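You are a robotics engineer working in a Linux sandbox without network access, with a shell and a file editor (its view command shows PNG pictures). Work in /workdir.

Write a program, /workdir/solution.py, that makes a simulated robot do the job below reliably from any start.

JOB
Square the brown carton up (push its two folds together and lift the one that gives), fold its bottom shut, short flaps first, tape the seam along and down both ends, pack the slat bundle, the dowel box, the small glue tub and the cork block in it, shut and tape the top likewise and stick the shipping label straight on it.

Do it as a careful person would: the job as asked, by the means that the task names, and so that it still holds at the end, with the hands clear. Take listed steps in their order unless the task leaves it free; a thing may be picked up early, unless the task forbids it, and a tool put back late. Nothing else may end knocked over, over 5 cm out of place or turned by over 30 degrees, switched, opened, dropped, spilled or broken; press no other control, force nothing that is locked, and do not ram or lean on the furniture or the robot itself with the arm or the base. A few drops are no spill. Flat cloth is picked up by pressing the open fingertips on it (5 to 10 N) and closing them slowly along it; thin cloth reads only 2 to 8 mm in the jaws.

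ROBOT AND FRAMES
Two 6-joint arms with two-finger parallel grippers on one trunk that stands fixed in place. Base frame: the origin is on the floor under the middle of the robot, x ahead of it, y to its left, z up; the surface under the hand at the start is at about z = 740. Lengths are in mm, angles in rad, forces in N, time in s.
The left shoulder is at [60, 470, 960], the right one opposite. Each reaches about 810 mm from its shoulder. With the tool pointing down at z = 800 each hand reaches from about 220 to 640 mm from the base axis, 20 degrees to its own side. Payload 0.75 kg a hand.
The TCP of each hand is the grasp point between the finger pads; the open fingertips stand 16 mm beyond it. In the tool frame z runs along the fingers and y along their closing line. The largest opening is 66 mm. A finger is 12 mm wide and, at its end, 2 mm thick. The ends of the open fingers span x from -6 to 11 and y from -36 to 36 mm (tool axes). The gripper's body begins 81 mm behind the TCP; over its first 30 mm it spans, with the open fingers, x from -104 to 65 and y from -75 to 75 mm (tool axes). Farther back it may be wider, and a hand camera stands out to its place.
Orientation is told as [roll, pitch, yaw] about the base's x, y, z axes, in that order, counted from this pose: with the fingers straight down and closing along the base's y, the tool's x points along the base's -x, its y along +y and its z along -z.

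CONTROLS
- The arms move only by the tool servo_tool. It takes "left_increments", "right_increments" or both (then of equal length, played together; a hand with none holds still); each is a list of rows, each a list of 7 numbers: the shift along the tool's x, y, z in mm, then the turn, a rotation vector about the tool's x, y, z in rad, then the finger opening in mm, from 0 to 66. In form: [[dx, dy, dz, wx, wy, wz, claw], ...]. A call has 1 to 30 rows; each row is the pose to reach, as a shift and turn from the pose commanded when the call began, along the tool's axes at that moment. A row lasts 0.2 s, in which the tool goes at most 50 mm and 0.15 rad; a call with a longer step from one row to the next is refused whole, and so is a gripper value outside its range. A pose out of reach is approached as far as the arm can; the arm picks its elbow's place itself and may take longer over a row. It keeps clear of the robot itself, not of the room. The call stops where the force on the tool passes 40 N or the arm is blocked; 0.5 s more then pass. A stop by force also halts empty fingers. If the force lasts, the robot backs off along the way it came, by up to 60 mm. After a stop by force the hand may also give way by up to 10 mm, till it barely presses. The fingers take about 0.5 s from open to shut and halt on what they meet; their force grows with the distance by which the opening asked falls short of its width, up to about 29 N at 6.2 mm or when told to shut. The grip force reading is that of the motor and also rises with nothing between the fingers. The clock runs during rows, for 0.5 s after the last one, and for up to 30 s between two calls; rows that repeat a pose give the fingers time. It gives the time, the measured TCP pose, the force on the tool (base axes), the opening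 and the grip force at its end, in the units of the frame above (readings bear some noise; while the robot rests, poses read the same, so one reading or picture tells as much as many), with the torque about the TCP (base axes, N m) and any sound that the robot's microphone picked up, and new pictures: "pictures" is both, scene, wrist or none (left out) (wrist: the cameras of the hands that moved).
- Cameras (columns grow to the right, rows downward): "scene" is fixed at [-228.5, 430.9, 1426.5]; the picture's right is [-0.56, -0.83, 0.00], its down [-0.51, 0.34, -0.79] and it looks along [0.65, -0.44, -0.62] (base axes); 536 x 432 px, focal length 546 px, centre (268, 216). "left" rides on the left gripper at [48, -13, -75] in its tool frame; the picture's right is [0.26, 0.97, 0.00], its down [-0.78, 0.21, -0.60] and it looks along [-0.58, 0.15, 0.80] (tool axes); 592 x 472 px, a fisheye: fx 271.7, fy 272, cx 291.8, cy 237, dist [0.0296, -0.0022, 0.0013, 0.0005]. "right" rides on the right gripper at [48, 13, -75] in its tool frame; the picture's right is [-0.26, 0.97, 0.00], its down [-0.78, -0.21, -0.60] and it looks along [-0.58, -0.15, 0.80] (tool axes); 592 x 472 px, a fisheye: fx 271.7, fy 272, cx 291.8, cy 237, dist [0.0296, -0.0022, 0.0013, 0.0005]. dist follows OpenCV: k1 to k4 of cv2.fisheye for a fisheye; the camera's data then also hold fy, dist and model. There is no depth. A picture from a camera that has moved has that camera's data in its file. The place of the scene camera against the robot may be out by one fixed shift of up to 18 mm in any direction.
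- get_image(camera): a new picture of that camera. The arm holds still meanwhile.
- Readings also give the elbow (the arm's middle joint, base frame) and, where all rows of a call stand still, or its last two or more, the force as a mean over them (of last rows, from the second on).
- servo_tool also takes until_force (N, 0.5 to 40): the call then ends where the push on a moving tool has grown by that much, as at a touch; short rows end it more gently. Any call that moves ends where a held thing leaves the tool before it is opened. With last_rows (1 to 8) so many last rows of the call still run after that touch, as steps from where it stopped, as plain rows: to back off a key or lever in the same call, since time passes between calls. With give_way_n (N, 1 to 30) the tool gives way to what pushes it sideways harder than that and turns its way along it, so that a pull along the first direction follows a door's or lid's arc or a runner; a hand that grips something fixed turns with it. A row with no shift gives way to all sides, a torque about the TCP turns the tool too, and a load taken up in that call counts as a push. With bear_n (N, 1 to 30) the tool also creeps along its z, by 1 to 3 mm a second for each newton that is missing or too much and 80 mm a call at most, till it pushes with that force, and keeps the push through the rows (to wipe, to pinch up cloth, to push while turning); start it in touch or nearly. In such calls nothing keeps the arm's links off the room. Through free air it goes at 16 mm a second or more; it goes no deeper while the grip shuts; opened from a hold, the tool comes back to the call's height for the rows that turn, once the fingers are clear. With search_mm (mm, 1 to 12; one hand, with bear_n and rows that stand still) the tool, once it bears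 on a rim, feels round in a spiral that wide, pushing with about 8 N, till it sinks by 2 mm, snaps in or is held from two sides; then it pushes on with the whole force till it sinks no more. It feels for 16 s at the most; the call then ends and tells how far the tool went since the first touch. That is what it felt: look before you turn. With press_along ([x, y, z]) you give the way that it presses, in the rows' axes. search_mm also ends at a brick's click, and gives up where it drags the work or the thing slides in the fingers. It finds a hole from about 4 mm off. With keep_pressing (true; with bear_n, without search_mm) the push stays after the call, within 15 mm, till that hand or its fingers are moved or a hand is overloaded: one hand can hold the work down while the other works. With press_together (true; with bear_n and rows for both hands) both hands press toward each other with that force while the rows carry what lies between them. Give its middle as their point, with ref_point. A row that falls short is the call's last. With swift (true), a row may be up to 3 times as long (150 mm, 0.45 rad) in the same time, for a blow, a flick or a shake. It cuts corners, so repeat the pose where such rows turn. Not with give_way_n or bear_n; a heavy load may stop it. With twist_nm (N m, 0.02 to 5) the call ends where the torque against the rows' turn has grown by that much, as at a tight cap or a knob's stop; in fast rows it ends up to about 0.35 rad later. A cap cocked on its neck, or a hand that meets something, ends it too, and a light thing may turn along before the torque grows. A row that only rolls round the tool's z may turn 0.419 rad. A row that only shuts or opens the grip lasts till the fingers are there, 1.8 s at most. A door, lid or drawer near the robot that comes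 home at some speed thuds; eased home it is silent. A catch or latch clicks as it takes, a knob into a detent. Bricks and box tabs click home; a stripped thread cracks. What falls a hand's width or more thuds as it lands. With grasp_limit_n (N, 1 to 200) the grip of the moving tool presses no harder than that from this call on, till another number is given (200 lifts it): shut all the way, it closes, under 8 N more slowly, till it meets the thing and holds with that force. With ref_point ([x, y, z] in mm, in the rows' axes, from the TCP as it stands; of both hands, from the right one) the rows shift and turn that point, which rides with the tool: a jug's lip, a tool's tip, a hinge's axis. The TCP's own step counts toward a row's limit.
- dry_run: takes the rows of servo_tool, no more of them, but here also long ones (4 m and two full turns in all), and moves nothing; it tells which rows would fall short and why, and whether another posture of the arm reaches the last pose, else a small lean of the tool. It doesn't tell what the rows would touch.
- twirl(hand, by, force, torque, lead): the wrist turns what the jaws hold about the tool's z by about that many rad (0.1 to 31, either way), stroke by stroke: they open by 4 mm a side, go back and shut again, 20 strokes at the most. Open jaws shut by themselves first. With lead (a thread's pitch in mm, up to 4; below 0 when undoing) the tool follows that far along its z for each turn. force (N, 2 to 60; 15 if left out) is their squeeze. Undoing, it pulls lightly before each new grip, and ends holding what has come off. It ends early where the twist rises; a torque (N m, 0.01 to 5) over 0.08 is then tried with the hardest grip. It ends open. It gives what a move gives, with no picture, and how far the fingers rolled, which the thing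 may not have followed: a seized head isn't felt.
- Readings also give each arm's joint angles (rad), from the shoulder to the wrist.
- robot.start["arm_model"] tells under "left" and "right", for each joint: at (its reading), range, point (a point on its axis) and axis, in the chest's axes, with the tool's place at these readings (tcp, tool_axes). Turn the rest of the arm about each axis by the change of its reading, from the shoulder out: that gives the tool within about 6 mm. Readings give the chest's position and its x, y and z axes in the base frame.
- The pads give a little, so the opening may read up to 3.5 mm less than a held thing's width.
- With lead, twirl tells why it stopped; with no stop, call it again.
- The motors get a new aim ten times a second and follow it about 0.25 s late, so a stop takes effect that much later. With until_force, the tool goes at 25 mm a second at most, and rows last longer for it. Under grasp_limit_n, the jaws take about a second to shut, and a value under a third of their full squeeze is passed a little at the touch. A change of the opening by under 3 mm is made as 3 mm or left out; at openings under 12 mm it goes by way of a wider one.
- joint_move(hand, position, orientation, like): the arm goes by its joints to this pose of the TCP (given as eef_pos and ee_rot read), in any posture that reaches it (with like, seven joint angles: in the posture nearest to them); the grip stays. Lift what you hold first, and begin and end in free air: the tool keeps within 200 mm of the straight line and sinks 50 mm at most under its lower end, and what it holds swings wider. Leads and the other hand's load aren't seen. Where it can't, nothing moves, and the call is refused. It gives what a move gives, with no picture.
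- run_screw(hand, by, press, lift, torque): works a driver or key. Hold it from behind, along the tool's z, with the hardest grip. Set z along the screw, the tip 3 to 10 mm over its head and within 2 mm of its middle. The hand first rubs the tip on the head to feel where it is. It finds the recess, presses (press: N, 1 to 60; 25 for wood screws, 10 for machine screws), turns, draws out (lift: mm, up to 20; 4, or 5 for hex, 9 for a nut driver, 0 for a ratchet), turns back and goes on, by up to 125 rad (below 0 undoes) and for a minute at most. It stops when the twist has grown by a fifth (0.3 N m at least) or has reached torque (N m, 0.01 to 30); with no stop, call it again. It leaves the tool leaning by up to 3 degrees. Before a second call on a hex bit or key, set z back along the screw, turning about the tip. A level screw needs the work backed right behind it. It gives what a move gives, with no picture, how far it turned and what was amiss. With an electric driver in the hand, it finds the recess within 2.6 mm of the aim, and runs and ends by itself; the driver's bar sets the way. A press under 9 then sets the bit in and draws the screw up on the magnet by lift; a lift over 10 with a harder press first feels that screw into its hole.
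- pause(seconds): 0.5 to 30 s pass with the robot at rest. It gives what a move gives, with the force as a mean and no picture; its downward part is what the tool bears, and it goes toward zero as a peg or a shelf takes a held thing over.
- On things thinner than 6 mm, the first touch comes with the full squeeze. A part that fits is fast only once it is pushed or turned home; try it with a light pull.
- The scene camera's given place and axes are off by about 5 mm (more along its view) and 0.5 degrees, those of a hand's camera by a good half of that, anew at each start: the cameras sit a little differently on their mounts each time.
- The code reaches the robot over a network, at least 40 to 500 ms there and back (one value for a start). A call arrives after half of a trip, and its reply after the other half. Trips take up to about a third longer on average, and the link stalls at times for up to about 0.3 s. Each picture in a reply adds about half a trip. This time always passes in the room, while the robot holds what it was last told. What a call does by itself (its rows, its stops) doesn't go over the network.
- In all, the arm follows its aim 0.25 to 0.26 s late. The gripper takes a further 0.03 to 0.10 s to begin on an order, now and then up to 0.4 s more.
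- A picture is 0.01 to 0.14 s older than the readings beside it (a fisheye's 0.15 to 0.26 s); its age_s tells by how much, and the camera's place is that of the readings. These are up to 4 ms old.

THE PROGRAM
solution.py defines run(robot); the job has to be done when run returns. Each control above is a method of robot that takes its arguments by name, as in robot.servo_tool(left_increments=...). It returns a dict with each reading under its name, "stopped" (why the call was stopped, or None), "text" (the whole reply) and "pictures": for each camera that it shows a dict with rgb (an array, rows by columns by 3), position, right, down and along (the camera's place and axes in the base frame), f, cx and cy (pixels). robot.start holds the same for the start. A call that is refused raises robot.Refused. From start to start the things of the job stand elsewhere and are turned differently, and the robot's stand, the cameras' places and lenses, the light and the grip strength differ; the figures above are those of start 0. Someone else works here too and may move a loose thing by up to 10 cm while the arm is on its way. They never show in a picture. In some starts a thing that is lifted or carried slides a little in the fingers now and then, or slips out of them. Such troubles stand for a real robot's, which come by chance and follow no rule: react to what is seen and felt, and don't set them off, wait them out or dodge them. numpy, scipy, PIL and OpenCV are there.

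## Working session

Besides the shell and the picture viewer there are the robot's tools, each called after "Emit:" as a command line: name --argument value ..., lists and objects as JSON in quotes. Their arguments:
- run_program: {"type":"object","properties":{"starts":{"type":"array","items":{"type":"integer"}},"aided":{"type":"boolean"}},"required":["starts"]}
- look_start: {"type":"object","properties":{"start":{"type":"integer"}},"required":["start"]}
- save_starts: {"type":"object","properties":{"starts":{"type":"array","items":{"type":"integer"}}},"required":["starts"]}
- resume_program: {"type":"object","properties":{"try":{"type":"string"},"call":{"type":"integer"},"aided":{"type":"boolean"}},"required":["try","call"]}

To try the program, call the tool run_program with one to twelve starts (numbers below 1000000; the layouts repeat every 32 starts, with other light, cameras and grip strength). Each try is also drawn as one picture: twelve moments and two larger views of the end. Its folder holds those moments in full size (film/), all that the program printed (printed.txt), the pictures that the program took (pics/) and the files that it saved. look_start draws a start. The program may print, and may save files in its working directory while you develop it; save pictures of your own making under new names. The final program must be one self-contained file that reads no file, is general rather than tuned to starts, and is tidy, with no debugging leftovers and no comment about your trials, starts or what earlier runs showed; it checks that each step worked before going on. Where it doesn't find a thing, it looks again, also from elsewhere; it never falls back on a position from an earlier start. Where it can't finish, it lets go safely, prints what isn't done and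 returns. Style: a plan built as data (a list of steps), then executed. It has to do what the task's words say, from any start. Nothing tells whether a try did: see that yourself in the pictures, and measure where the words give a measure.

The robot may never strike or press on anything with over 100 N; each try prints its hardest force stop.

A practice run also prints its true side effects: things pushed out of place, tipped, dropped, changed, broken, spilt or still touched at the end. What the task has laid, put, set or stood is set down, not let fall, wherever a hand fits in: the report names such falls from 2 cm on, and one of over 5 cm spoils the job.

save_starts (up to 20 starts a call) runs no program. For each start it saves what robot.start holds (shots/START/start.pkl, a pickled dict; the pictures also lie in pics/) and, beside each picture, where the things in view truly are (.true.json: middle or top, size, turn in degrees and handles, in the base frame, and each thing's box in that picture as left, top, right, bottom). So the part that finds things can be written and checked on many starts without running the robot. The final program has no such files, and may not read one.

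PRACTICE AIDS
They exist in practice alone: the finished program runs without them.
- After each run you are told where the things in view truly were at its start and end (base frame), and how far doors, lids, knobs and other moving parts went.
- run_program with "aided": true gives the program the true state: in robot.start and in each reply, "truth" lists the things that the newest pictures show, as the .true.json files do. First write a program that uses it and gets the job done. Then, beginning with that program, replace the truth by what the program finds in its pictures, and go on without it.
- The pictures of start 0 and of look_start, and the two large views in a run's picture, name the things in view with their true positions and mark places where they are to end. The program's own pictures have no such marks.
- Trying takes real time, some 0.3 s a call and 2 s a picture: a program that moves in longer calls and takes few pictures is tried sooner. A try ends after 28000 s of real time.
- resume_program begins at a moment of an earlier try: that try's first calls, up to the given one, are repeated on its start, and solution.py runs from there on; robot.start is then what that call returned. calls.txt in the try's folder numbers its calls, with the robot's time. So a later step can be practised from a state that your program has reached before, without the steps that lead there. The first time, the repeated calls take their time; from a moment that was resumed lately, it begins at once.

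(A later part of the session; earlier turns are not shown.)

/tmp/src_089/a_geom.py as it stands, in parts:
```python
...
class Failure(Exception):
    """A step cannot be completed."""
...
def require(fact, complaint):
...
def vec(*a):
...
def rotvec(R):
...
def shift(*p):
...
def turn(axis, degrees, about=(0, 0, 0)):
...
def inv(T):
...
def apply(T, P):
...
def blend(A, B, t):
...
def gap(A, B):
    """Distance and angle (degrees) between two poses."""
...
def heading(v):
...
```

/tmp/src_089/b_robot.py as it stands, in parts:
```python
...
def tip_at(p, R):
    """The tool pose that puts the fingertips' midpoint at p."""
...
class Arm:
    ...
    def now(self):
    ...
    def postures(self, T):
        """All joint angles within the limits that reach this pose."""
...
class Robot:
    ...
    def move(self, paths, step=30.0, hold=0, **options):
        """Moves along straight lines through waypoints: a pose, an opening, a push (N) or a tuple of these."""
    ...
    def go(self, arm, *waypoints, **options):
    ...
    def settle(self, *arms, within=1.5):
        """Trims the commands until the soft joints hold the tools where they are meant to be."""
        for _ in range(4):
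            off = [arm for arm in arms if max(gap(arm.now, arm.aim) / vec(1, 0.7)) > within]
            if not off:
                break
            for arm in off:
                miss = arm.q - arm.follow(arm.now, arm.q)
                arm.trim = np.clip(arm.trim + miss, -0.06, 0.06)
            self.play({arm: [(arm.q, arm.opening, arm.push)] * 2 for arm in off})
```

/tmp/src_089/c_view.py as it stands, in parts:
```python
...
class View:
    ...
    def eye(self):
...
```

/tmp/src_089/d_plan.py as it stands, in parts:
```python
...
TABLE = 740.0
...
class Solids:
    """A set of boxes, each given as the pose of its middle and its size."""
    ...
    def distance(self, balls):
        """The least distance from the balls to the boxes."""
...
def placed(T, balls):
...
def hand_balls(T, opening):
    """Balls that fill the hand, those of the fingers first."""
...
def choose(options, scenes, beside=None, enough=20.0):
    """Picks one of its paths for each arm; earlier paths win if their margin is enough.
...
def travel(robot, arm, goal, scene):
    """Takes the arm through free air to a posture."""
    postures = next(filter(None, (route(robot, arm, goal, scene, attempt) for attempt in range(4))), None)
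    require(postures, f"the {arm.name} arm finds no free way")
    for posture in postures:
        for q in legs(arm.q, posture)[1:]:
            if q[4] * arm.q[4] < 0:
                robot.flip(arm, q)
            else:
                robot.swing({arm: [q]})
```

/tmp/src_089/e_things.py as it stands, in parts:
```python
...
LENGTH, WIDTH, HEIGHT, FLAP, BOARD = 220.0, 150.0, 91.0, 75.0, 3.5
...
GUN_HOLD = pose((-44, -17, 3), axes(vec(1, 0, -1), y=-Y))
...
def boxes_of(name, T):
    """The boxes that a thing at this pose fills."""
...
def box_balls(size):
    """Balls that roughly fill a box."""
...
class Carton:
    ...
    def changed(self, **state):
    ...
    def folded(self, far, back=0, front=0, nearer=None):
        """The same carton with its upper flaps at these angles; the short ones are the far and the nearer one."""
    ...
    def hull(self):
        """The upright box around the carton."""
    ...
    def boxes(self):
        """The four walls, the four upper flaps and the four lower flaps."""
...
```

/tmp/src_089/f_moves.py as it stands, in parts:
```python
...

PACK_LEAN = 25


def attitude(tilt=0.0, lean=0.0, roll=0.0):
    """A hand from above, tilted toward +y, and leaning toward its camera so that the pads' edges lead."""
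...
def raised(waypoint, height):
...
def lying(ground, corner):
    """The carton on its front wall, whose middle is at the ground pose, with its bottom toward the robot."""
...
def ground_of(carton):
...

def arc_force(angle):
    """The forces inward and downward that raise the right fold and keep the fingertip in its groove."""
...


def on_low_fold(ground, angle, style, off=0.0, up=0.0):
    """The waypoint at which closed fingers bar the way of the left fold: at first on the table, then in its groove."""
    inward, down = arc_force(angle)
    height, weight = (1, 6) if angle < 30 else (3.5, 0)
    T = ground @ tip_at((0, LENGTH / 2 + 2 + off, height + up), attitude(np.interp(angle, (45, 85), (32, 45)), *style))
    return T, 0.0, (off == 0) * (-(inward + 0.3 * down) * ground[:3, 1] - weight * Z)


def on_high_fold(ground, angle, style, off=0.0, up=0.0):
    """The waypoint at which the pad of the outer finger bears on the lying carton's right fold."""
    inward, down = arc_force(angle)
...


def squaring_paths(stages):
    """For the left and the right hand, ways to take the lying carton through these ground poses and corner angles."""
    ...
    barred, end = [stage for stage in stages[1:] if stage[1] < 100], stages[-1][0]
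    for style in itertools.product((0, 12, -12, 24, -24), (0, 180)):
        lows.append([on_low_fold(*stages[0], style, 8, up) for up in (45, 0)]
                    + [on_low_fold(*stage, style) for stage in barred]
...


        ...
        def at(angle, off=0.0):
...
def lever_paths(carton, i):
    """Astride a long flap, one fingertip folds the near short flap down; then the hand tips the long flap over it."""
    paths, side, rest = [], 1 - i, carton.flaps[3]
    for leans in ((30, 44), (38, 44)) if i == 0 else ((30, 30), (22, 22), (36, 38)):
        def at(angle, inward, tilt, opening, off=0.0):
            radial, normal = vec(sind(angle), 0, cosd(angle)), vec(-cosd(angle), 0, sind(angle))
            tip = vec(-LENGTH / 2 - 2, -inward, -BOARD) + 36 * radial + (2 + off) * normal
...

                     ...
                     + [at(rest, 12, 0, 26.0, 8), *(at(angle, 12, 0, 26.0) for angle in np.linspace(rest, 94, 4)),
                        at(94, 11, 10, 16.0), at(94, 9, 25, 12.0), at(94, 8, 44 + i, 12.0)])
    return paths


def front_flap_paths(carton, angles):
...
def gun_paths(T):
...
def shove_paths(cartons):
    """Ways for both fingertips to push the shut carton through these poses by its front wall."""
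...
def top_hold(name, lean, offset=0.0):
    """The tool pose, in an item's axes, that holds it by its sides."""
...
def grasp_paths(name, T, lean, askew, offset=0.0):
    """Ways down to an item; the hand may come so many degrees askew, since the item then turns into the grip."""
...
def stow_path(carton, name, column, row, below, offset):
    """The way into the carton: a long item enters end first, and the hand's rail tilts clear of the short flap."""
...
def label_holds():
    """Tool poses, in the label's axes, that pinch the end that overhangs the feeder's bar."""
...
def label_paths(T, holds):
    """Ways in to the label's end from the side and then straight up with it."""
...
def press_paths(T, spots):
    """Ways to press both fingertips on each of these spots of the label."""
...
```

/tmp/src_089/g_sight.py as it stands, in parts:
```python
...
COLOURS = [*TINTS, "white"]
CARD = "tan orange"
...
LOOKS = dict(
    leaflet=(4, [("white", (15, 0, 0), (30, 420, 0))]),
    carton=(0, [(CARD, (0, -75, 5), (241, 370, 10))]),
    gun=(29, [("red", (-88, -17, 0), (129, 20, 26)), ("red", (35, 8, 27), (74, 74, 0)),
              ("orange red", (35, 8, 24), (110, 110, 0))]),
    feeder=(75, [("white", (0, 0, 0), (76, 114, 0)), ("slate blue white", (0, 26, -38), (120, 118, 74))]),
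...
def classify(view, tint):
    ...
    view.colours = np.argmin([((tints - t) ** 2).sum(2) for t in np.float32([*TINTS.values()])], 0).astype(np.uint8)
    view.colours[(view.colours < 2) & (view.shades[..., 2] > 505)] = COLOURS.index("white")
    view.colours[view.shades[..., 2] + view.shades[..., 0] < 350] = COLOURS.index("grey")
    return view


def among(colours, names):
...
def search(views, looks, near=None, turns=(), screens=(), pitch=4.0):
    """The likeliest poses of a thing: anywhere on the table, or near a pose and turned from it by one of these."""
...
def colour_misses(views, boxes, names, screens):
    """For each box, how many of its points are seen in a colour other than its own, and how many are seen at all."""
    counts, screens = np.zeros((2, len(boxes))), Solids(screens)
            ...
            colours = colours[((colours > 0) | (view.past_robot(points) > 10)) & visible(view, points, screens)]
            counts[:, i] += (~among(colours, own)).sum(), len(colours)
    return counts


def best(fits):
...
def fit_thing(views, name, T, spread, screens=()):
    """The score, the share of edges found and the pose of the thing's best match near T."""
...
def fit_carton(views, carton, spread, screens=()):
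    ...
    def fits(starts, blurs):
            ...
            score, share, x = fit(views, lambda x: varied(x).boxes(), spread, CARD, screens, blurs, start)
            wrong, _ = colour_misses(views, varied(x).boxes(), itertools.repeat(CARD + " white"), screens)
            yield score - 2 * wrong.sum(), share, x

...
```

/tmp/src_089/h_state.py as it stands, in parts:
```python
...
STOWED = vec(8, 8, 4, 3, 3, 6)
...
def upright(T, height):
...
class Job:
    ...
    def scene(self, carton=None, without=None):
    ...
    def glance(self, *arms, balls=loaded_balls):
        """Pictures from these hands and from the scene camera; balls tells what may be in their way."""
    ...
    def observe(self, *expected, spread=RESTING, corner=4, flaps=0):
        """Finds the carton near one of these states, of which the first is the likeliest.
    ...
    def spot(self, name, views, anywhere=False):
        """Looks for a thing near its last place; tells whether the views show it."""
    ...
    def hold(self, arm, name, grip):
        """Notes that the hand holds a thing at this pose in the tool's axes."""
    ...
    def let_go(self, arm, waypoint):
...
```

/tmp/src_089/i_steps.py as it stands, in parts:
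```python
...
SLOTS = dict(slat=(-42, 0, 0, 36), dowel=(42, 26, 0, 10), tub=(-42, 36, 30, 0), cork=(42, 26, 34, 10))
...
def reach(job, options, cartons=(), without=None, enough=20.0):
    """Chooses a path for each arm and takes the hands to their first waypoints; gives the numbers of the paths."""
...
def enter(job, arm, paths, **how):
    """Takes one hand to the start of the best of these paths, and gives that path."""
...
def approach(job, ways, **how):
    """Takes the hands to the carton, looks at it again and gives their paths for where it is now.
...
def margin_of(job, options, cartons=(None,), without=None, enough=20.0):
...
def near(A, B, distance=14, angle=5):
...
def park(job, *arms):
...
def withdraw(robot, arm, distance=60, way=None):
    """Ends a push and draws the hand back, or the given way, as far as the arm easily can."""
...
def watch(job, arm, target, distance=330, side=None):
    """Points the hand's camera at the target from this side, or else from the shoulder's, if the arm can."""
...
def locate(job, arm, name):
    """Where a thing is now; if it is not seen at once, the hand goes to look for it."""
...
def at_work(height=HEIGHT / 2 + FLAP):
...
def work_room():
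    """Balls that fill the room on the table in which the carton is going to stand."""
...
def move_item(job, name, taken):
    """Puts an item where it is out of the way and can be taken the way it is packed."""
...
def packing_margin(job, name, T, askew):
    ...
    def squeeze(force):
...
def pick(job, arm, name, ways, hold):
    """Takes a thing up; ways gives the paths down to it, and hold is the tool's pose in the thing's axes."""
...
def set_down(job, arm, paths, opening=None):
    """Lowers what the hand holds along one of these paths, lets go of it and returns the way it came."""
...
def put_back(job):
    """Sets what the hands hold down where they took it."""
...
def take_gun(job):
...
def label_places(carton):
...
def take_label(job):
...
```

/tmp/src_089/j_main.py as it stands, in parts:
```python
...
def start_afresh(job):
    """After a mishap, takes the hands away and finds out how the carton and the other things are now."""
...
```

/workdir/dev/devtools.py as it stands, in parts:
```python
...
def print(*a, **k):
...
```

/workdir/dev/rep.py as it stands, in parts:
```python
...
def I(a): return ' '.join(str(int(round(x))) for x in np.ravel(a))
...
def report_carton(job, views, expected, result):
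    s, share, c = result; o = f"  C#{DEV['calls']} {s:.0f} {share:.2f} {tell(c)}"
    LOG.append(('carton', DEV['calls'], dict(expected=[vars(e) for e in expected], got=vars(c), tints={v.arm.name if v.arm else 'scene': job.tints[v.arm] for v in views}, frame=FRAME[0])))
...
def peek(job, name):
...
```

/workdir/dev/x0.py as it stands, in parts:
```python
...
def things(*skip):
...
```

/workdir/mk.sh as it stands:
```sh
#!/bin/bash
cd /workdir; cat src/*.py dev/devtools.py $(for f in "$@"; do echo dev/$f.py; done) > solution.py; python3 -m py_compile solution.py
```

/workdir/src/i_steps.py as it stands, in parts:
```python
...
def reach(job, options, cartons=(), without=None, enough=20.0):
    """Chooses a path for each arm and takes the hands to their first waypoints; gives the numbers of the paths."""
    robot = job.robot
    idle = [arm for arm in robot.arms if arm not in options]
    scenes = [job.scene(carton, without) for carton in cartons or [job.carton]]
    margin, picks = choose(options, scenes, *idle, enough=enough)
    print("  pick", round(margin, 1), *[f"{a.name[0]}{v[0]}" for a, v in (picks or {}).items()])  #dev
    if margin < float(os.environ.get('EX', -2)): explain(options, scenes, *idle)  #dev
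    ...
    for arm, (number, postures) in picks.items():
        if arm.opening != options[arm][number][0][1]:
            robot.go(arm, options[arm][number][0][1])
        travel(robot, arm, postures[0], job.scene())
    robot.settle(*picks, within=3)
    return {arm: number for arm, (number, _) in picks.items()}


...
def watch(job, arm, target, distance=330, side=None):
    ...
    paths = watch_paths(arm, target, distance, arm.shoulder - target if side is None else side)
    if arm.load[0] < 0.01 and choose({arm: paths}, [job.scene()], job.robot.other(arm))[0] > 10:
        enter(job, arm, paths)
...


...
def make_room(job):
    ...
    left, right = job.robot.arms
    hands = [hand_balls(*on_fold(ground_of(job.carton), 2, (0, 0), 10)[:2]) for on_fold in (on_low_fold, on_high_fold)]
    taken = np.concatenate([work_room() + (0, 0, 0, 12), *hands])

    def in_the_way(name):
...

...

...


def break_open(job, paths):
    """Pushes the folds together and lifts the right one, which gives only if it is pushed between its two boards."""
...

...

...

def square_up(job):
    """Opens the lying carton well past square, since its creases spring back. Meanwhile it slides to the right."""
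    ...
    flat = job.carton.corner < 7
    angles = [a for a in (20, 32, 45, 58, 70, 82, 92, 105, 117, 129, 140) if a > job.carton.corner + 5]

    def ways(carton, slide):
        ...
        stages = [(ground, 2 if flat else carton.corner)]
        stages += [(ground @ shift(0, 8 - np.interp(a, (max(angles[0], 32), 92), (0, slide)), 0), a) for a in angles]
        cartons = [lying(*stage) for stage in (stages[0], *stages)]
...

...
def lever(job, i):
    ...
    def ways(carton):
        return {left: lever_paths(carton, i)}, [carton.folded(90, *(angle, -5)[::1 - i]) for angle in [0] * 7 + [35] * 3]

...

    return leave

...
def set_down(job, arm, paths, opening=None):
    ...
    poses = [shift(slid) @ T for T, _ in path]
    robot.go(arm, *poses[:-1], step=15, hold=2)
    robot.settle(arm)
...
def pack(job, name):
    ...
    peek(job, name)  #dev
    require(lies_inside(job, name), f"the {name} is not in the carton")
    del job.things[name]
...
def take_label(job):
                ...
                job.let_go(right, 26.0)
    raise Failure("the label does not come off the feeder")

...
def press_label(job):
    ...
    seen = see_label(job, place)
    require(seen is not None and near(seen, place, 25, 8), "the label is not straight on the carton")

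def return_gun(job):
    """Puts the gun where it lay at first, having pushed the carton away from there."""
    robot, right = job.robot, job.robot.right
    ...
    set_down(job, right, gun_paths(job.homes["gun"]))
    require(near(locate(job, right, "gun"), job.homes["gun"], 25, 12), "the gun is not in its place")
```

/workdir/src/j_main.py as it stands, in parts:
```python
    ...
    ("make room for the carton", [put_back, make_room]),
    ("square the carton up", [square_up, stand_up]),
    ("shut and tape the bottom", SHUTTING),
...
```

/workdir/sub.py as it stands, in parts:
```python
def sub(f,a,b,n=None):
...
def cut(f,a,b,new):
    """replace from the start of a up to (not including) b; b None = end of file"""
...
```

```bash
cd /workdir && cat > /tmp/e.py <<'E'
from sub import *
# settle, travel
sub('src/b_robot.py', "arm.trim = np.clip(arm.trim + miss, -0.06, 0.06)", "arm.trim = np.clip(arm.trim + np.clip(miss, -0.025, 0.025), -0.06, 0.06)")
sub('src/d_plan.py', '''    """Takes the arm through free air to a posture."""
''', '''    """Takes the arm through free air to a posture."""
    if arm.push.any():
        robot.go(arm, 0 * Z)
''')
sub('src/i_steps.py', '''        if arm.opening != options[arm][number][0][1]:
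            robot.go(arm, options[arm][number][0][1])
        travel(robot, arm, postures[0], job.scene())
''', '''        opening = options[arm][number][0][1]
        if opening < arm.opening:
            robot.go(arm, opening)
        travel(robot, arm, postures[0], job.scene())
        if opening > arm.opening:
            robot.go(arm, opening)
''')
sub('src/i_steps.py', "if arm.load[0] < 0.01 and choose(", "if arm not in job.held and choose(")
# colours
sub('src/g_sight.py', '''    view.colours[(view.colours < 2) & (view.shades[..., 2] > 505)] = COLOURS.index("white")
''', '''    view.colours[(view.colours < 2) & (view.shades[..., 2] > 505.0 + 25 * view.colours)] = COLOURS.index("white")
''')
sub('src/g_sight.py', "how many of its points are seen in a colour other than its own, and how many are seen at all.", "how many of its points are seen neither white nor in its own colours, and how many at all.")
sub('src/g_sight.py', "(~among(colours, own)).sum()", '(~among(colours, own + " white")).sum()')
sub('src/g_sight.py', 'itertools.repeat(CARD + " white")', 'itertools.repeat(CARD)')
# lever
sub('src/f_moves.py', '''                        at(94, 11, 10, 16.0), at(94, 9, 25, 12.0), at(94, 8, 44 + i, 12.0)])
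''', '''                        at(94, 11, 10, 16.0), at(94, 9, 25, 12.0), at(94, 8, 44 + i, 12.0)]
                     + [at(92, 16, 42, 22.0, 1), at(92, 23, 32, 34.0, 1), at(92, 27, 15, 44.0, 1), at(92, 27, 0, 50.0, 1)]
                     + [raised(at(rest, 27, 0, 50.0, 8), height) for height in (0, 40, 80)])
''')
sub('src/f_moves.py', '''    """Astride a long flap, one fingertip folds the near short flap down; then the hand tips the long flap over it."""
''', '''    """Astride a long flap, one fingertip folds the near short flap down; then the hand tips the long flap over it.

    The last seven waypoints lead away again, first inward, lest the fingertip jam between the two flaps.
    """
''')
cut('src/i_steps.py', '''        return {left: lever_paths(carton, i)}''', '''    return leave''', '''        angles = [0] * 7 + [35] * 4 + [20] * 2 + [8] * 4
        return {left: lever_paths(carton, i)}, [carton.folded(90, *(angle, -5)[::1 - i]) for angle in angles]

    path, hinge = approach(job, ways)[left], job.carton.hinge(i)
    robot.go(left, *path[:-7], step=6, hold=2)

    def leave():
        moved = job.carton.hinge(i) @ inv(hinge)
        robot.go(left, *((moved @ T, *rest) for T, *rest in path[-7:]), step=7)

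''')
# squaring
cut('src/f_moves.py', 'def on_low_fold', 'def on_high_fold', '''def on_low_fold(ground, angle, style, off=0.0, up=0.0):
    """The waypoint at which closed fingers bar the way of the left fold: on the table until the wall is steep."""
    inward, down = arc_force(angle)
    height, weight = (1, 6) if angle < 50 else (8, 0)
    tip = (0, LENGTH / 2 + 2 + height / 4 + off, height + up)
    T = ground @ tip_at(tip, attitude(np.interp(angle, (45, 85), (32, 45)), *style))
    return T, 0.0, (off == 0) * (-(inward + 0.3 * down) * ground[:3, 1] - weight * Z)


''')
sub('src/f_moves.py', '''def arc_force(angle):''', '''def swivelled(ground, share=1.0):
    """The ground pose, turned about the left fold if the right arm would be too soft in pushing on the other one."""
    askew = heading(ground[:, 0])
    return ground @ turn(Z, -share * askew * (askew > 10), LENGTH / 2 * Y)


def arc_force(angle):''')
sub('src/f_moves.py', '''def squaring_paths(stages):''', '''def swivel_paths(grounds):
    """For the left and the right hand, ways to take the flat carton through these ground poses."""
    stops = [(grounds[0], 45), *((ground, 0) for ground in grounds), (grounds[-1], 45)]
    return [[[on_fold(ground, 2, style, 8, up) for ground, up in stops] for style in FOLD_STYLES]
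            for on_fold in (on_low_fold, on_high_fold)]


def squaring_paths(stages):''')
sub('src/f_moves.py', "    for style in itertools.product((0, 12, -12, 24, -24), (0, 180)):\n", "    for style in FOLD_STYLES:\n")
sub('src/f_moves.py', "PACK_LEAN = 25\n", "PACK_LEAN = 25\nFOLD_STYLES = list(itertools.product((0, 12, -12, 24, -24), (0, 180)))\n")
cut('src/i_steps.py', 'def break_open', 'def square_up', '''def squeeze(job, force):
    inward = ground_of(job.carton)[:3, 1]
    job.robot.move(dict(zip(job.robot.arms, ([-force * inward - 7 * Z], [force * inward]))), hold=4)


def clamp(job, paths, height):
    """Pushes the folds together, with the right fingertip at this height over the table; tells whether they are held."""
    robot, inward = job.robot, ground_of(job.carton)[:3, 1]
    (left, low), (right, high) = ((arm, paths[arm][1][0]) for arm in robot.arms)
    robot.move({left: [shift(0, 0, 14) @ low], right: [shift(0, 0, 5) @ high]}, step=12, hold=2)
    robot.settle(left, right)
    robot.move({left: [(low, -7 * Z)], right: [(shift(0, 0, -10) @ high, -4 * Z)]}, step=4, hold=4)
    print('  touch', round(left.now[2, 3] - low[2, 3], 1), round(right.now[2, 3] - high[2, 3] + 9.2, 1))  #dev
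    if left.now[2, 3] > low[2, 3] + 5 or right.now[2, 3] > high[2, 3] - 2:
        return False
    level = right.now[2, 3] + height
    start = shift(0, 0, level - high[2, 3]) @ high
    robot.go(right, (start, 0 * Z), shift(16 * inward) @ start, step=5, hold=2)
    for _ in range(3):
        if abs(level - right.now[2, 3]) > 0.4:
            robot.go(right, shift((level - right.now[2, 3]) * Z + inward) @ right.aim, hold=1)
    squeeze(job, 9)
    print('  contact', round(right.now[2, 3] - level, 1), round((right.now - high - left.now + low)[:3, 3] @ inward, 1))  #dev
    return abs(right.now[2, 3] - level - 0.5) < 2.2 and (right.now - high - left.now + low)[:3, 3] @ inward < 27


def swivel(job):
    """Turns the flat carton between both hands if it lies too far askew to be pushed open."""
    robot = job.robot
    left, right = robot.arms

    def ways(carton):
        grounds = [swivelled(ground_of(carton), share) for share in (0, 0, 0.33, 0.67, 1, 1)]
        return dict(zip(robot.arms, swivel_paths(grounds[1:-1]))), [lying(ground, 2) for ground in grounds]

    for _ in range(3):
        if job.carton.corner > 7 or heading(ground_of(job.carton)[:, 0]) <= 10:
            return
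        paths = approach(job, ways)
        ground = ground_of(job.carton) @ shift(8 * Y)
        turns = [swivelled(ground, share) @ inv(ground) for share in np.linspace(0, clamp(job, paths, 6), 5)]
        robot.move({arm: [(T @ arm.aim, T[:3, :3] @ arm.push) for T in turns] for arm in robot.arms}, step=8, hold=3)
        robot.move({arm: [0 * Z, *(turns[-1] @ T for T, _, _ in paths[arm][1::-1])] for arm in robot.arms}, step=10)
        job.observe(lying(turns[-1] @ ground, 2), lying(ground, 2))


def break_open(job, paths):
    """Pushes the folds together and lifts the right one, which gives only if it is pushed between its two boards."""
    robot, right, ground = job.robot, job.robot.right, ground_of(job.carton) @ shift(8 * Y)
    if clamp(job, paths, 8):
        robot.go(right, shift(0, 0, 24) @ right.aim, step=4, hold=1)
        for force in (18, 23):
            squeeze(job, force - 3)
            squeeze(job, force)
            if job.observe(lying(ground, 12), lying(ground @ turn(X, -4, LENGTH / 2 * Y), 2), corner=3).corner > 7:
                return True
        squeeze(job, 9)
        robot.go(right, shift(0, 0, -22) @ right.aim, step=4)
    robot.move({arm: [0 * Z, paths[arm][1], paths[arm][0]] for arm in robot.arms}, step=10)
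    return False


''')
sub('src/i_steps.py', '''    robot = job.robot
    left, right = robot.arms

    def ways(carton):
        grounds''', '''    robot = job.robot

    def ways(carton):
        grounds''')
sub('src/i_steps.py', "(20, 32, 45, 58, 70, 82, 92, 105,", "(20, 32, 45, 55, 63, 73, 83, 92, 105,")
sub('src/i_steps.py', "(max(angles[0], 32), 92)", "(max(angles[0], 63), 92)")
sub('src/i_steps.py', '''    hands = [hand_balls(*on_fold(ground_of(job.carton), 2, (0, 0), 10)[:2]) for on_fold in (on_low_fold, on_high_fold)]
    taken = np.concatenate([work_room() + (0, 0, 0, 12), *hands])
''', '''    grounds = [swivelled(ground_of(job.carton), share) for share in (0, 0.5, 1)]
    hands = [hand_balls(*on_fold(T, 2, (0, 0), 10)[:2]) for T in grounds for on_fold in (on_low_fold, on_high_fold)]
    sweeps = [placed(T @ shift(0, -67, 10), box_balls(vec(241, 370, 24))) for T in grounds if not near(T, grounds[0])]
    taken = np.concatenate([work_room() + (0, 0, 0, 12), *hands, *sweeps])
''')
sub('src/j_main.py', "[square_up, stand_up]", "[swivel, square_up, stand_up]")
# set down
cut('src/i_steps.py', '''    robot.go(arm, *poses[:-1], step=15, hold=2)''', '''    print('  down\'''', '''    try:
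        robot.go(arm, *poses[:-1], step=15, hold=2)
        robot.settle(arm)
        robot.go(arm, poses[-1], step=6, hold=2)
    except Slip:
        poses = [T for T in poses if T[2, 3] > arm.now[2, 3]] + [arm.now]
''')
sub('src/i_steps.py', '''    for arm in list(job.held):
        set_down(job, arm, [job.ways_back[arm]])
''', '''    for arm, (name, _) in list(job.held.items()):
        set_down(job, arm, [job.ways_back[arm]])
        if name in job.things:
            locate(job, arm, name)
''')
sub('src/i_steps.py', '''    left, right = robot.arms
    if not left.push.any():
''', '''    left, right = robot.arms
    if not bare.any():
        return
    take_gun(job)
    if not left.push.any():
''')
sub('src/j_main.py', '''fold_back_flap, take_gun,
            tape_seam, put_back''', '''fold_back_flap, tape_seam,
            put_back''')
# packing
cut('src/i_steps.py', 'def lies_inside', 'def label_places', '''def seen_inside(job, name):
    """Whether the item is seen in the carton, below its rim, at once or from another side."""
    (height, parts), carton = LOOKS[name], job.carton
    for arm in (None, *job.robot.arms):
        if arm:
            watch(job, arm, carton.T[:3, 3] + 60 * Z, 260)
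        views, guesses = job.glance(*job.robot.arms), [job.things[name]]
        for below in (5, 37):
            guesses += search(views, (height + below, parts), carton.T, np.arange(-82.5, 91, 7.5), carton.boxes())
        fits = [fit_thing(views, name, T, STOWED, carton.boxes()) for T in guesses]
        print('  in', name, *[f'{share:.2f}' + '*' * (not carton.holds(T, 25)) for _, share, T in fits])  #dev
        if any(share > 0.42 and carton.holds(T, 25) for _, share, T in fits):
            return True
    return False


def pack(job, name):
    left, offset = job.robot.left, SLOTS[name][3]
    park(job, job.robot.right)
    if left in job.held or not job.carton.holds(job.things[name], 120):
        if left not in job.held and packing_margin(job, name, locate(job, left, name), 13) < 2:
            move_item(job, name, work_room())
        pick(job, left, name, lambda T: grasp_paths(name, T, PACK_LEAN, 13, offset), top_hold(name, PACK_LEAN, offset))
        path = approach(job, lambda carton: ({left: [stow_path(carton, name, *SLOTS[name])]}, ()), enough=10)[left]
        set_down(job, left, [path], min(left.width + 14, 66.0))
        peek(job, name)  #dev
    outside = not seen_inside(job, name) and job.spot(name, job.glance(*job.robot.arms), anywhere=True)
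    require(not outside, f"the {name} is not in the carton")
    del job.things[name]


''')
sub('src/e_things.py', '''    def turned_over(self):''', '''    def holds(self, T, height):
        """Whether a pose is between the walls and at most this high above their middle."""
        return (abs(apply(inv(self.T), T[:3, 3])) < (LENGTH / 2, WIDTH / 2, height)).all()

    def turned_over(self):''')
sub('src/i_steps.py', "carton.holds(T, 25) for _, share, T in fits)", "carton.holds(T, 36) for _, share, T in fits)")
sub('src/i_steps.py', "carton.holds(T, 25))", "carton.holds(T, 36))")
# label
cut('src/i_steps.py', 'def take_label', None, '''def take_label(job):
    robot, right = job.robot, job.robot.right
    holds = [hold for hold in label_holds()
             if any(margin_of(job, {right: label_paths(T, [hold])}) > 6 for T in label_places(job.carton))]
    for _ in range(6):
        if right in job.held:
            park(job, right)
            dark, seen = colour_misses(job.glance(right), boxes_of("label", job.things["feeder"]), ["white"], ())
            print('  feeder', dark, seen)  #dev
            if dark[0] >= 0.5 * seen[0]:
                return
            job.let_go(right, 26.0)
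        T = locate(job, right, "feeder")
        number = reach(job, {right: label_paths(T, holds)}, without="feeder", enough=10)[right]
        job.spot("feeder", job.glance(right))
        if near(job.things["feeder"], T):
            path = label_paths(job.things["feeder"], holds)[number]
            for waypoint in path[:2]:
                robot.go(right, waypoint, step=10, hold=2)
                robot.settle(right)
            robot.go(right, 0.0, hold=5)
            job.take(right, "label", inv(holds[number]), path[:0:-1])
            robot.go(right, path[2], step=6, hold=2)
    raise Failure("the label does not come off the feeder")


def see_label(job, T):
    """The pose of the label, if it is seen lying level near T."""
    views = job.glance(*job.robot.arms, balls=arm_balls)
    guesses = [T, *search(views, (T[2, 3] - TABLE, LOOKS["label"][1]), T, np.arange(-84, 91, 6), job.boxes())]
    _, share, seen = best(fit_thing(views, "label", guess, STOWED) for guess in guesses if gap(guess, T)[0] < 110)
    print('  label', round(share, 2), I((inv(T) @ seen)[:3, 3]), I(np.degrees(rotvec(inv(T) @ seen))))  #dev
    return upright(seen, T[2, 3]) if share > 0.42 else None


def tack_label(job):
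    """Lines the label up just above its place and lays it on; the left hand tacks it down before the right lets go."""
    robot = job.robot
    left, right = robot.arms

    def ways(carton):
        return {right: [[(T, 0.0) for T, _ in path[::-1]] for place in label_places(carton)
                        for path in label_paths(shift(0, 0, 6) @ place, [inv(job.held[right][1])])]}, ()

    watch(job, left, job.carton.T[:3, 3], 380)
    for last in (False, False, True):
        _, (down, _), (out, _) = approach(job, ways)[right]
        robot.go(right, shift(0, 0, 25) @ down, step=10, hold=2)
        robot.settle(right)
        meant = right.aim @ job.held[right][1]
        seen = see_label(job, meant)
        if last or seen is None or near(seen, meant, 6, 2):
            break
        job.hold(right, "label", inv(right.aim) @ seen)
    robot.go(right, down, step=5, hold=2)
    right.cargo = right.cargo[:0]
    tack = enter(job, left, press_paths(shift(0, 0, -31) @ meant, [(0, 25)]))
    robot.go(left, *tack[:4], step=6, hold=2)
    job.let_go(right, (shift(0, 0, 6) @ down, 12.0))
    robot.go(right, shift(0, 0, 7) @ out, step=6)
    withdraw(robot, right, 40)
    robot.go(left, *tack[4:], step=6)


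def press_label(job):
    robot, spots = job.robot, list(itertools.product((-18, 18), range(-44, 45, 22)))
    left, right = robot.arms
    watch(job, right, job.carton.T[:3, 3], 430)
    robot.move(approach(job, lambda carton: ({left: press_paths(label_places(carton)[1], spots)}, ())), step=8)
    withdraw(robot, left)
    peek(job, 'label')  #dev
    place = label_places(job.observe())[1]
    seen = see_label(job, place)
    require(seen is not None and near(seen, place, 25, 8), "the label is not straight on the carton")


def return_gun(job):
    """Puts the gun where it lay at first, having pushed the carton away from there."""
    robot, right, home = job.robot, job.robot.right, job.homes["gun"]
    put_back(job)
    if near(locate(job, right, "gun"), home, 25, 12):
        return
    goal = at_work(job.carton.T[2, 3] - TABLE) @ shift(0, 140, 0)

    def ways(carton):
        cartons = [carton.changed(T=blend(carton.T, goal, t)) for t in (0, 0, 0, 1)]
        return {right: shove_paths(cartons)}, cartons

    needed = np.r_[balls_of("gun", home), hand_balls(home @ GUN_HOLD, 44)]
    if Solids([job.carton.hull()]).distance(needed) < 25 and not near(job.carton.T, goal, 50, 90):
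        robot.move(approach(job, ways), step=10)
        withdraw(robot, right)
        job.observe(job.carton.changed(T=goal))
    take_gun(job)
    set_down(job, right, gun_paths(home))
    require(near(locate(job, right, "gun"), home, 25, 12), "the gun is not in its place")
''')
sub('src/e_things.py', '''class Carton:''', '''def balls_of(name, T):
    return np.concatenate([placed(middle, box_balls(np.maximum(size, 30))) for middle, size in boxes_of(name, T)])


class Carton:''')
sub('src/i_steps.py', "np.concatenate([placed(T, box_balls(np.maximum(size, 30))) for T, size in boxes_of(name, np.eye(4))])", "balls_of(name, np.eye(4))")
sub('src/h_state.py', '''    def see_grip(self, arm):''', '''    def take(self, arm, name, grip, way_back):
        """Notes that the hand has gripped a thing, and by which path it would put it back."""
        self.hold(arm, name, grip)
        self.first_grips[arm], self.ways_back[arm] = grip, way_back

    def see_grip(self, arm):''')
sub('src/i_steps.py', "path = job.ways_back[arm] = [", "path = [")
sub('src/i_steps.py', '''        job.hold(arm, name, inv(hold))
        job.first_grips[arm] = inv(hold)
''', '''        job.take(arm, name, inv(hold), path)
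''')
# recovery
sub('src/j_main.py', '''            arm.load = (0.0, 0 * Z)
            robot.go(arm, max(arm.opening, 32.0), hold=2)
''', '''            if arm.load[0] or arm.opening:
                arm.load = (0.0, 0 * Z)
                robot.go(arm, max(arm.opening, 32.0), hold=2)
''')
sub('src/j_main.py', '''        job.observe(*job.mishaps, corner=8, flaps=40 * (job.carton.T[2, 2] > 0.9 and not job.mishaps))
''', '''        sprung = [job.carton.folded(*angles) for angles in ((0,), (60,), (80, 10, 52), (85, 52, 52))]
        job.observe(*job.mishaps or [job.carton, *sprung], corner=8)
''')
E
./py /tmp/e.py && ./mk.sh rep y1 && ./dc.sh '[0,1,5,17,26,30,31,14,18,27,6,13]' 1,2
```

```text
0 |2: slide
1 |1: spot gun 9.1 |2:
5 |1: spot slat 8.0 spot gun 2.3 |2:
6 |1: spot slat 8.0 spot gun 2.1 |2:
13 |1: spot slat 7.0 spot gun 10.0 |2:
14 |2:
17 |1: spot gun 10.0 |2: slide
18 |1: spot slat 8.0 spot gun 8.5 |2: slide
26 |1: spot cork 8.0 |2:
27 |1: spot gun 10.0 |2:
30 |1: spot gun 10.0 |2:
31 |1: spot gun 10.0 |2:
```

```bash
cd /workdir
./mk.sh rep y3; cat dev/y3.py
```

```text
STOP = 3; TRIES = 1
```

Emit:
run_program --starts '[33,37,30,18]' --aided true

```text
start 33: the program ran to its end; ended at 432 s after 159 calls; force stops 0; side effects: none; picture: runs/090_start33/film.png
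truly, at the start (base frame, mm): brown carton middle [426.0, 124.0, 742.0], turned -58.0 degrees; slat bundle middle [515.0, 337.0, 755.0], turned -40.0 degrees; brown carton inside top [392.0, 103.0, 818.0], turned -58.0 degrees; dowel box middle [382.0, 453.0, 757.0], turned 111.0 degrees; small glue tub middle [750.0, 412.0, 757.0], turned 111.0 degrees; cork block middle [675.0, 229.0, 754.0], turned 29.0 degrees; shipping label middle [642.0, -399.0, 815.0], turned -91.0 degrees; brown carton front bottom flap middle [355.0, 79.0, 742.0], turned to 0.0 degrees (shut 90.0, open 0.0); brown carton left bottom flap middle [339.0, 111.0, 748.0], turned to 0.0 degrees (shut 90.0, open 0.0); brown carton back bottom flap middle [435.0, -48.0, 751.0], turned to 0.0 degrees (shut 90.0, open 0.0); brown carton left top flap middle [475.0, 196.0, 748.0], turned to 0.0 degrees (shut 90.0, open 0.0); brown carton left wall middle [407.0, 153.0, 748.0], turned to 2.0 degrees (shut 90.0, open 0.0); brown carton back wall middle [506.0, -3.0, 751.0], turned to 178.0 degrees (shut 90.0, open 0.0); brown carton front top flap middle [497.0, 168.0, 742.0], turned to 0.0 degrees (shut 90.0, open 0.0); red tape gun middle [483.0, -215.0, 769.0], turned 15.0 degrees; brown carton back top flap middle [577.0, 42.0, 751.0], turned to 0.0 degrees (shut 90.0, open 0.0)
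truly, at the end (base frame, mm): brown carton middle [345.0, -125.0, 861.0], turned -33.0 degrees; slat bundle middle [515.0, 337.0, 755.0], turned -40.0 degrees; brown carton inside top [386.0, -61.0, 901.0], turned -33.0 degrees; dowel box middle [382.0, 453.0, 757.0], turned 111.0 degrees; small glue tub middle [750.0, 412.0, 757.0], turned 111.0 degrees; cork block middle [675.0, 229.0, 754.0], turned 29.0 degrees; shipping label middle [642.0, -399.0, 815.0], turned -91.0 degrees; brown carton back bottom flap middle [442.0, -5.0, 945.0], turned to -1.5 degrees (shut 90.0, open 0.0); brown carton left bottom flap middle [299.0, -5.0, 941.0], turned to 0.0 degrees (shut 90.0, open 0.0); brown carton back wall middle [441.0, -6.0, 861.0], turned to 96.6 degrees (shut 90.0, open 0.0); brown carton front bottom flap middle [345.0, -125.0, 945.0], turned to 0.3 degrees (shut 90.0, open 0.0); brown carton right bottom flap middle [487.0, -126.0, 941.0], turned to 0.0 degrees (shut 90.0, open 0.0); brown carton left wall middle [299.0, -5.0, 861.0], turned to 83.4 degrees (shut 90.0, open 0.0); brown carton right wall middle [487.0, -126.0, 861.0], turned to 83.4 degrees (shut 90.0, open 0.0); brown carton back top flap middle [441.0, -6.0, 778.0], turned to 0.0 degrees (shut 90.0, open 0.0); brown carton left top flap middle [299.0, -5.0, 782.0], turned to 0.0 degrees (shut 90.0, open 0.0)
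truly, parts that move: brown carton front bottom flap turns from 90 (shut) to 0 (open) degrees: 0 at the start, 0 to 0.3 on the way, 0.3 at the end; brown carton left bottom flap turns from 90 (shut) to 0 (open) degrees: 0 at the start, 0 to 0 on the way, 0 at the end; brown carton back bottom flap turns from 90 (shut) to 0 (open) degrees: 0 at the start, -5.9 to 0 on the way, -1.5 at the end; brown carton left top flap turns from 90 (shut) to 0 (open) degrees: 0 at the start, 0 to 0 on the way, 0 at the end; brown carton left wall turns from 90 (shut) to 0 (open) degrees: 2 at the start, 2 to 135 on the way, 83.4 at the end; brown carton back wall turns from 90 (shut) to 0 (open) degrees: 178 at the start, 45 to 178 on the way, 96.6 at the end; brown carton front top flap turns from 90 (shut) to 0 (open) degrees: 0 at the start, 0 to 0 on the way, 0 at the end; brown carton back top flap turns from 90 (shut) to 0 (open) degrees: 0 at the start, 0 to 0 on the way, 0 at the end

start 37: the program ran to its end; ended at 411 s after 173 calls; force stops 0; side effects: none; picture: runs/090_start37/film.png
truly, at the start (base frame, mm): brown carton middle [445.0, 234.0, 742.0], turned -76.0 degrees; slat bundle middle [466.0, 394.0, 755.0], turned 177.0 degrees; brown carton inside top [407.0, 224.0, 818.0], turned -76.0 degrees; dowel box middle [420.0, 503.0, 757.0], turned -86.0 degrees; small glue tub middle [696.0, 239.0, 757.0], turned 92.0 degrees; cork block middle [682.0, 426.0, 754.0], turned 79.0 degrees; shipping label middle [610.0, -351.0, 815.0], turned -93.0 degrees; brown carton back bottom flap middle [399.0, 68.0, 751.0], turned to 0.0 degrees (shut 90.0, open 0.0); brown carton back wall middle [481.0, 88.0, 751.0], turned to 178.0 degrees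 (shut 90.0, open 0.0); brown carton front bottom flap middle [364.0, 214.0, 742.0], turned to 0.0 degrees (shut 90.0, open 0.0); brown carton left bottom flap middle [359.0, 249.0, 748.0], turned to 0.0 degrees (shut 90.0, open 0.0); brown carton left wall middle [437.0, 268.0, 748.0], turned to 2.0 degrees (shut 90.0, open 0.0); brown carton left top flap middle [514.0, 287.0, 748.0], turned to 0.0 degrees (shut 90.0, open 0.0); brown carton front top flap middle [527.0, 254.0, 742.0], turned to 0.0 degrees (shut 90.0, open 0.0); brown carton back top flap middle [562.0, 108.0, 751.0], turned to 0.0 degrees (shut 90.0, open 0.0); red tape gun middle [609.0, -200.0, 769.0], turned 4.0 degrees
truly, at the end (base frame, mm): brown carton middle [346.0, -126.0, 861.0], turned -33.0 degrees; slat bundle middle [593.0, 465.0, 755.0], turned -90.0 degrees; brown carton inside top [388.0, -62.0, 901.0], turned -33.0 degrees; dowel box middle [419.0, 502.0, 757.0], turned -86.0 degrees; small glue tub middle [696.0, 239.0, 757.0], turned 92.0 degrees; cork block middle [682.0, 426.0, 754.0], turned 79.0 degrees; shipping label middle [610.0, -351.0, 815.0], turned -93.0 degrees; brown carton back bottom flap middle [443.0, -6.0, 945.0], turned to -1.2 degrees (shut 90.0, open 0.0); brown carton left bottom flap middle [300.0, -6.0, 941.0], turned to 0.0 degrees (shut 90.0, open 0.0); brown carton back wall middle [443.0, -7.0, 861.0], turned to 96.7 degrees (shut 90.0, open 0.0); brown carton front bottom flap middle [346.0, -126.0, 945.0], turned to 0.1 degrees (shut 90.0, open 0.0); brown carton left wall middle [300.0, -6.0, 861.0], turned to 83.3 degrees (shut 90.0, open 0.0); brown carton right bottom flap middle [489.0, -127.0, 941.0], turned to -0.0 degrees (shut 90.0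, open 0.0); brown carton right wall middle [489.0, -127.0, 861.0], turned to 83.3 degrees (shut 90.0, open 0.0); brown carton back top flap middle [443.0, -7.0, 778.0], turned to 0.0 degrees (shut 90.0, open 0.0); brown carton left top flap middle [300.0, -6.0, 782.0], turned to 0.0 degrees (shut 90.0, open 0.0)
truly, parts that move: brown carton back bottom flap turns from 90 (shut) to 0 (open) degrees: 0 at the start, -5 to 0 on the way, -1.2 at the end; brown carton back wall turns from 90 (shut) to 0 (open) degrees: 178 at the start, 45 to 178 on the way, 96.7 at the end; brown carton front bottom flap turns from 90 (shut) to 0 (open) degrees: 0 at the start, 0 to 0.1 on the way, 0.1 at the end; brown carton left bottom flap turns from 90 (shut) to 0 (open) degrees: 0 at the start, 0 to 0 on the way, 0 at the end; brown carton left wall turns from 90 (shut) to 0 (open) degrees: 2 at the start, 2 to 135 on the way, 83.3 at the end; brown carton left top flap turns from 90 (shut) to 0 (open) degrees: 0 at the start, 0 to 0 on the way, 0 at the end; brown carton front top flap turns from 90 (shut) to 0 (open) degrees: 0 at the start, 0 to 1.3 on the way, 1.3 at the end; brown carton back top flap turns from 90 (shut) to 0 (open) degrees: 0 at the start, 0 to 0 on the way, 0 at the end

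start 30: the program ran to its end; ended at 315 s after 149 calls; force stops 0; side effects: none; picture: runs/090_start30/film.png
truly, at the start (base frame, mm): brown carton middle [436.0, 163.0, 742.0], turned -66.0 degrees; slat bundle middle [508.0, 407.0, 755.0], turned -158.0 degrees; brown carton inside top [400.0, 147.0, 818.0], turned -66.0 degrees; dowel box middle [536.0, 547.0, 757.0], turned 15.0 degrees; small glue tub middle [696.0, 169.0, 757.0], turned -161.0 degrees; cork block middle [649.0, 368.0, 754.0], turned -150.0 degrees; shipping label middle [481.0, -422.0, 815.0], turned -86.0 degrees; brown carton back bottom flap middle [421.0, -8.0, 751.0], turned to 0.0 degrees (shut 90.0, open 0.0); brown carton front bottom flap middle [359.0, 129.0, 742.0], turned to 0.0 degrees (shut 90.0, open 0.0); brown carton left bottom flap middle [349.0, 162.0, 748.0], turned to 0.0 degrees (shut 90.0, open 0.0); brown carton back wall middle [497.0, 26.0, 751.0], turned to 178.0 degrees (shut 90.0, open 0.0); brown carton left wall middle [422.0, 195.0, 748.0], turned to 2.0 degrees (shut 90.0, open 0.0); brown carton back top flap middle [574.0, 60.0, 751.0], turned to 0.0 degrees (shut 90.0, open 0.0); brown carton front top flap middle [512.0, 197.0, 742.0], turned to 0.0 degrees (shut 90.0, open 0.0); brown carton left top flap middle [495.0, 228.0, 748.0], turned to 0.0 degrees (shut 90.0, open 0.0); red tape gun middle [566.0, -226.0, 769.0], turned 11.0 degrees
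truly, at the end (base frame, mm): brown carton middle [343.0, -126.0, 861.0], turned -34.0 degrees; slat bundle middle [508.0, 407.0, 755.0], turned -158.0 degrees; brown carton inside top [386.0, -62.0, 901.0], turned -34.0 degrees; dowel box middle [536.0, 547.0, 757.0], turned 15.0 degrees; small glue tub middle [696.0, 169.0, 757.0], turned -161.0 degrees; cork block middle [649.0, 368.0, 754.0], turned -150.0 degrees; shipping label middle [481.0, -422.0, 815.0], turned -86.0 degrees; brown carton back bottom flap middle [444.0, -9.0, 945.0], turned to -1.3 degrees (shut 90.0, open 0.0); brown carton left bottom flap middle [301.0, -5.0, 941.0], turned to 0.0 degrees (shut 90.0, open 0.0); brown carton back wall middle [443.0, -10.0, 861.0], turned to 97.2 degrees (shut 90.0, open 0.0); brown carton front bottom flap middle [343.0, -126.0, 945.0], turned to 0.1 degrees (shut 90.0, open 0.0); brown carton right bottom flap middle [486.0, -130.0, 941.0], turned to -0.0 degrees (shut 90.0, open 0.0); brown carton left wall middle [301.0, -5.0, 861.0], turned to 82.8 degrees (shut 90.0, open 0.0); brown carton right wall middle [486.0, -130.0, 861.0], turned to 82.8 degrees (shut 90.0, open 0.0); brown carton back top flap middle [443.0, -10.0, 778.0], turned to 0.0 degrees (shut 90.0, open 0.0); brown carton left top flap middle [301.0, -5.0, 782.0], turned to 0.0 degrees (shut 90.0, open 0.0)
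truly, parts that move: brown carton back bottom flap turns from 90 (shut) to 0 (open) degrees: 0 at the start, -5.3 to 0 on the way, -1.3 at the end; brown carton front bottom flap turns from 90 (shut) to 0 (open) degrees: 0 at the start, 0 to 0.1 on the way, 0.1 at the end; brown carton left bottom flap turns from 90 (shut) to 0 (open) degrees: 0 at the start, 0 to 0 on the way, 0 at the end; brown carton back wall turns from 90 (shut) to 0 (open) degrees: 178 at the start, 45 to 178 on the way, 97.2 at the end; brown carton left wall turns from 90 (shut) to 0 (open) degrees: 2 at the start, 2 to 135 on the way, 82.8 at the end; brown carton back top flap turns from 90 (shut) to 0 (open) degrees: 0 at the start, 0 to 0 on the way, 0 at the end; brown carton front top flap turns from 90 (shut) to 0 (open) degrees: 0 at the start, 0 to 0 on the way, 0 at the end; brown carton left top flap turns from 90 (shut) to 0 (open) degrees: 0 at the start, 0 to 0 on the way, 0 at the end

start 18: the program ran to its end; ended at 377 s after 153 calls; force stops 0; side effects: none; picture: runs/090_start18/film.png
truly, at the start (base frame, mm): slat bundle middle [427.0, 387.0, 755.0], turned 166.0 degrees; brown carton inside top [429.0, 208.0, 818.0], turned -106.0 degrees; dowel box middle [373.0, 518.0, 757.0], turned -90.0 degrees; small glue tub middle [509.0, 478.0, 757.0], turned -71.0 degrees; cork block middle [554.0, 576.0, 754.0], turned -11.0 degrees; shipping label middle [489.0, -360.0, 815.0], turned -89.0 degrees; brown carton back bottom flap middle [346.0, 76.0, 751.0], turned to 0.0 degrees (shut 90.0, open 0.0); brown carton back wall middle [427.0, 53.0, 751.0], turned to 178.0 degrees (shut 90.0, open 0.0); brown carton front bottom flap middle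 [387.0, 220.0, 742.0], turned to 0.0 degrees (shut 90.0, open 0.0); brown carton back top flap middle [508.0, 30.0, 751.0], turned to 0.0 degrees (shut 90.0, open 0.0); brown carton left bottom flap middle [400.0, 253.0, 748.0], turned to 0.0 degrees (shut 90.0, open 0.0); brown carton left wall middle [477.0, 231.0, 748.0], turned to 2.0 degrees (shut 90.0, open 0.0); brown carton front top flap middle [548.0, 175.0, 742.0], turned to 0.0 degrees (shut 90.0, open 0.0); brown carton left top flap middle [554.0, 209.0, 748.0], turned to 0.0 degrees (shut 90.0, open 0.0); red tape gun middle [542.0, -156.0, 769.0], turned 0.0 degrees
truly, at the end (base frame, mm): brown carton middle [343.0, -125.0, 861.0], turned -33.0 degrees; slat bundle middle [613.0, 411.0, 755.0], turned -136.0 degrees; brown carton inside top [385.0, -60.0, 901.0], turned -33.0 degrees; dowel box middle [373.0, 518.0, 757.0], turned -90.0 degrees; cork block middle [554.0, 576.0, 754.0], turned -11.0 degrees; shipping label middle [489.0, -360.0, 815.0], turned -89.0 degrees; brown carton back bottom flap middle [443.0, -7.0, 945.0], turned to -1.5 degrees (shut 90.0, open 0.0); brown carton left bottom flap middle [299.0, -5.0, 941.0], turned to 0.0 degrees (shut 90.0, open 0.0); brown carton back wall middle [443.0, -8.0, 861.0], turned to 97.8 degrees (shut 90.0, open 0.0); brown carton front bottom flap middle [343.0, -125.0, 945.0], turned to 0.1 degrees (shut 90.0, open 0.0); brown carton right bottom flap middle [486.0, -128.0, 941.0], turned to -0.0 degrees (shut 90.0, open 0.0); brown carton left wall middle [299.0, -5.0, 861.0], turned to 82.2 degrees (shut 90.0, open 0.0); brown carton right wall middle [486.0, -128.0, 861.0], turned to 82.2 degrees (shut 90.0, open 0.0); brown carton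 back top flap middle [443.0, -8.0, 778.0], turned to -0.0 degrees (shut 90.0, open 0.0); brown carton left top flap middle [299.0, -5.0, 782.0], turned to 0.0 degrees (shut 90.0, open 0.0); label feeder middle [515.0, -359.0, 777.0], turned -89.0 degrees
truly, parts that move: brown carton back bottom flap turns from 90 (shut) to 0 (open) degrees: 0 at the start, -6.6 to 0 on the way, -1.5 at the end; brown carton back wall turns from 90 (shut) to 0 (open) degrees: 178 at the start, 45 to 178 on the way, 97.8 at the end; brown carton front bottom flap turns from 90 (shut) to 0 (open) degrees: 0 at the start, 0 to 0.1 on the way, 0.1 at the end; brown carton back top flap turns from 90 (shut) to 0 (open) degrees: 0 at the start, 0 to 0 on the way, -0 at the end; brown carton left bottom flap turns from 90 (shut) to 0 (open) degrees: 0 at the start, 0 to 0 on the way, 0 at the end; brown carton left wall turns from 90 (shut) to 0 (open) degrees: 2 at the start, 2 to 135 on the way, 82.2 at the end; brown carton front top flap turns from 90 (shut) to 0 (open) degrees: 0 at the start, 0 to 0 on the way, 0 at the end; brown carton left top flap turns from 90 (shut) to 0 (open) degrees: 0 at the start, 0 to 0 on the way, 0 at the end
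```

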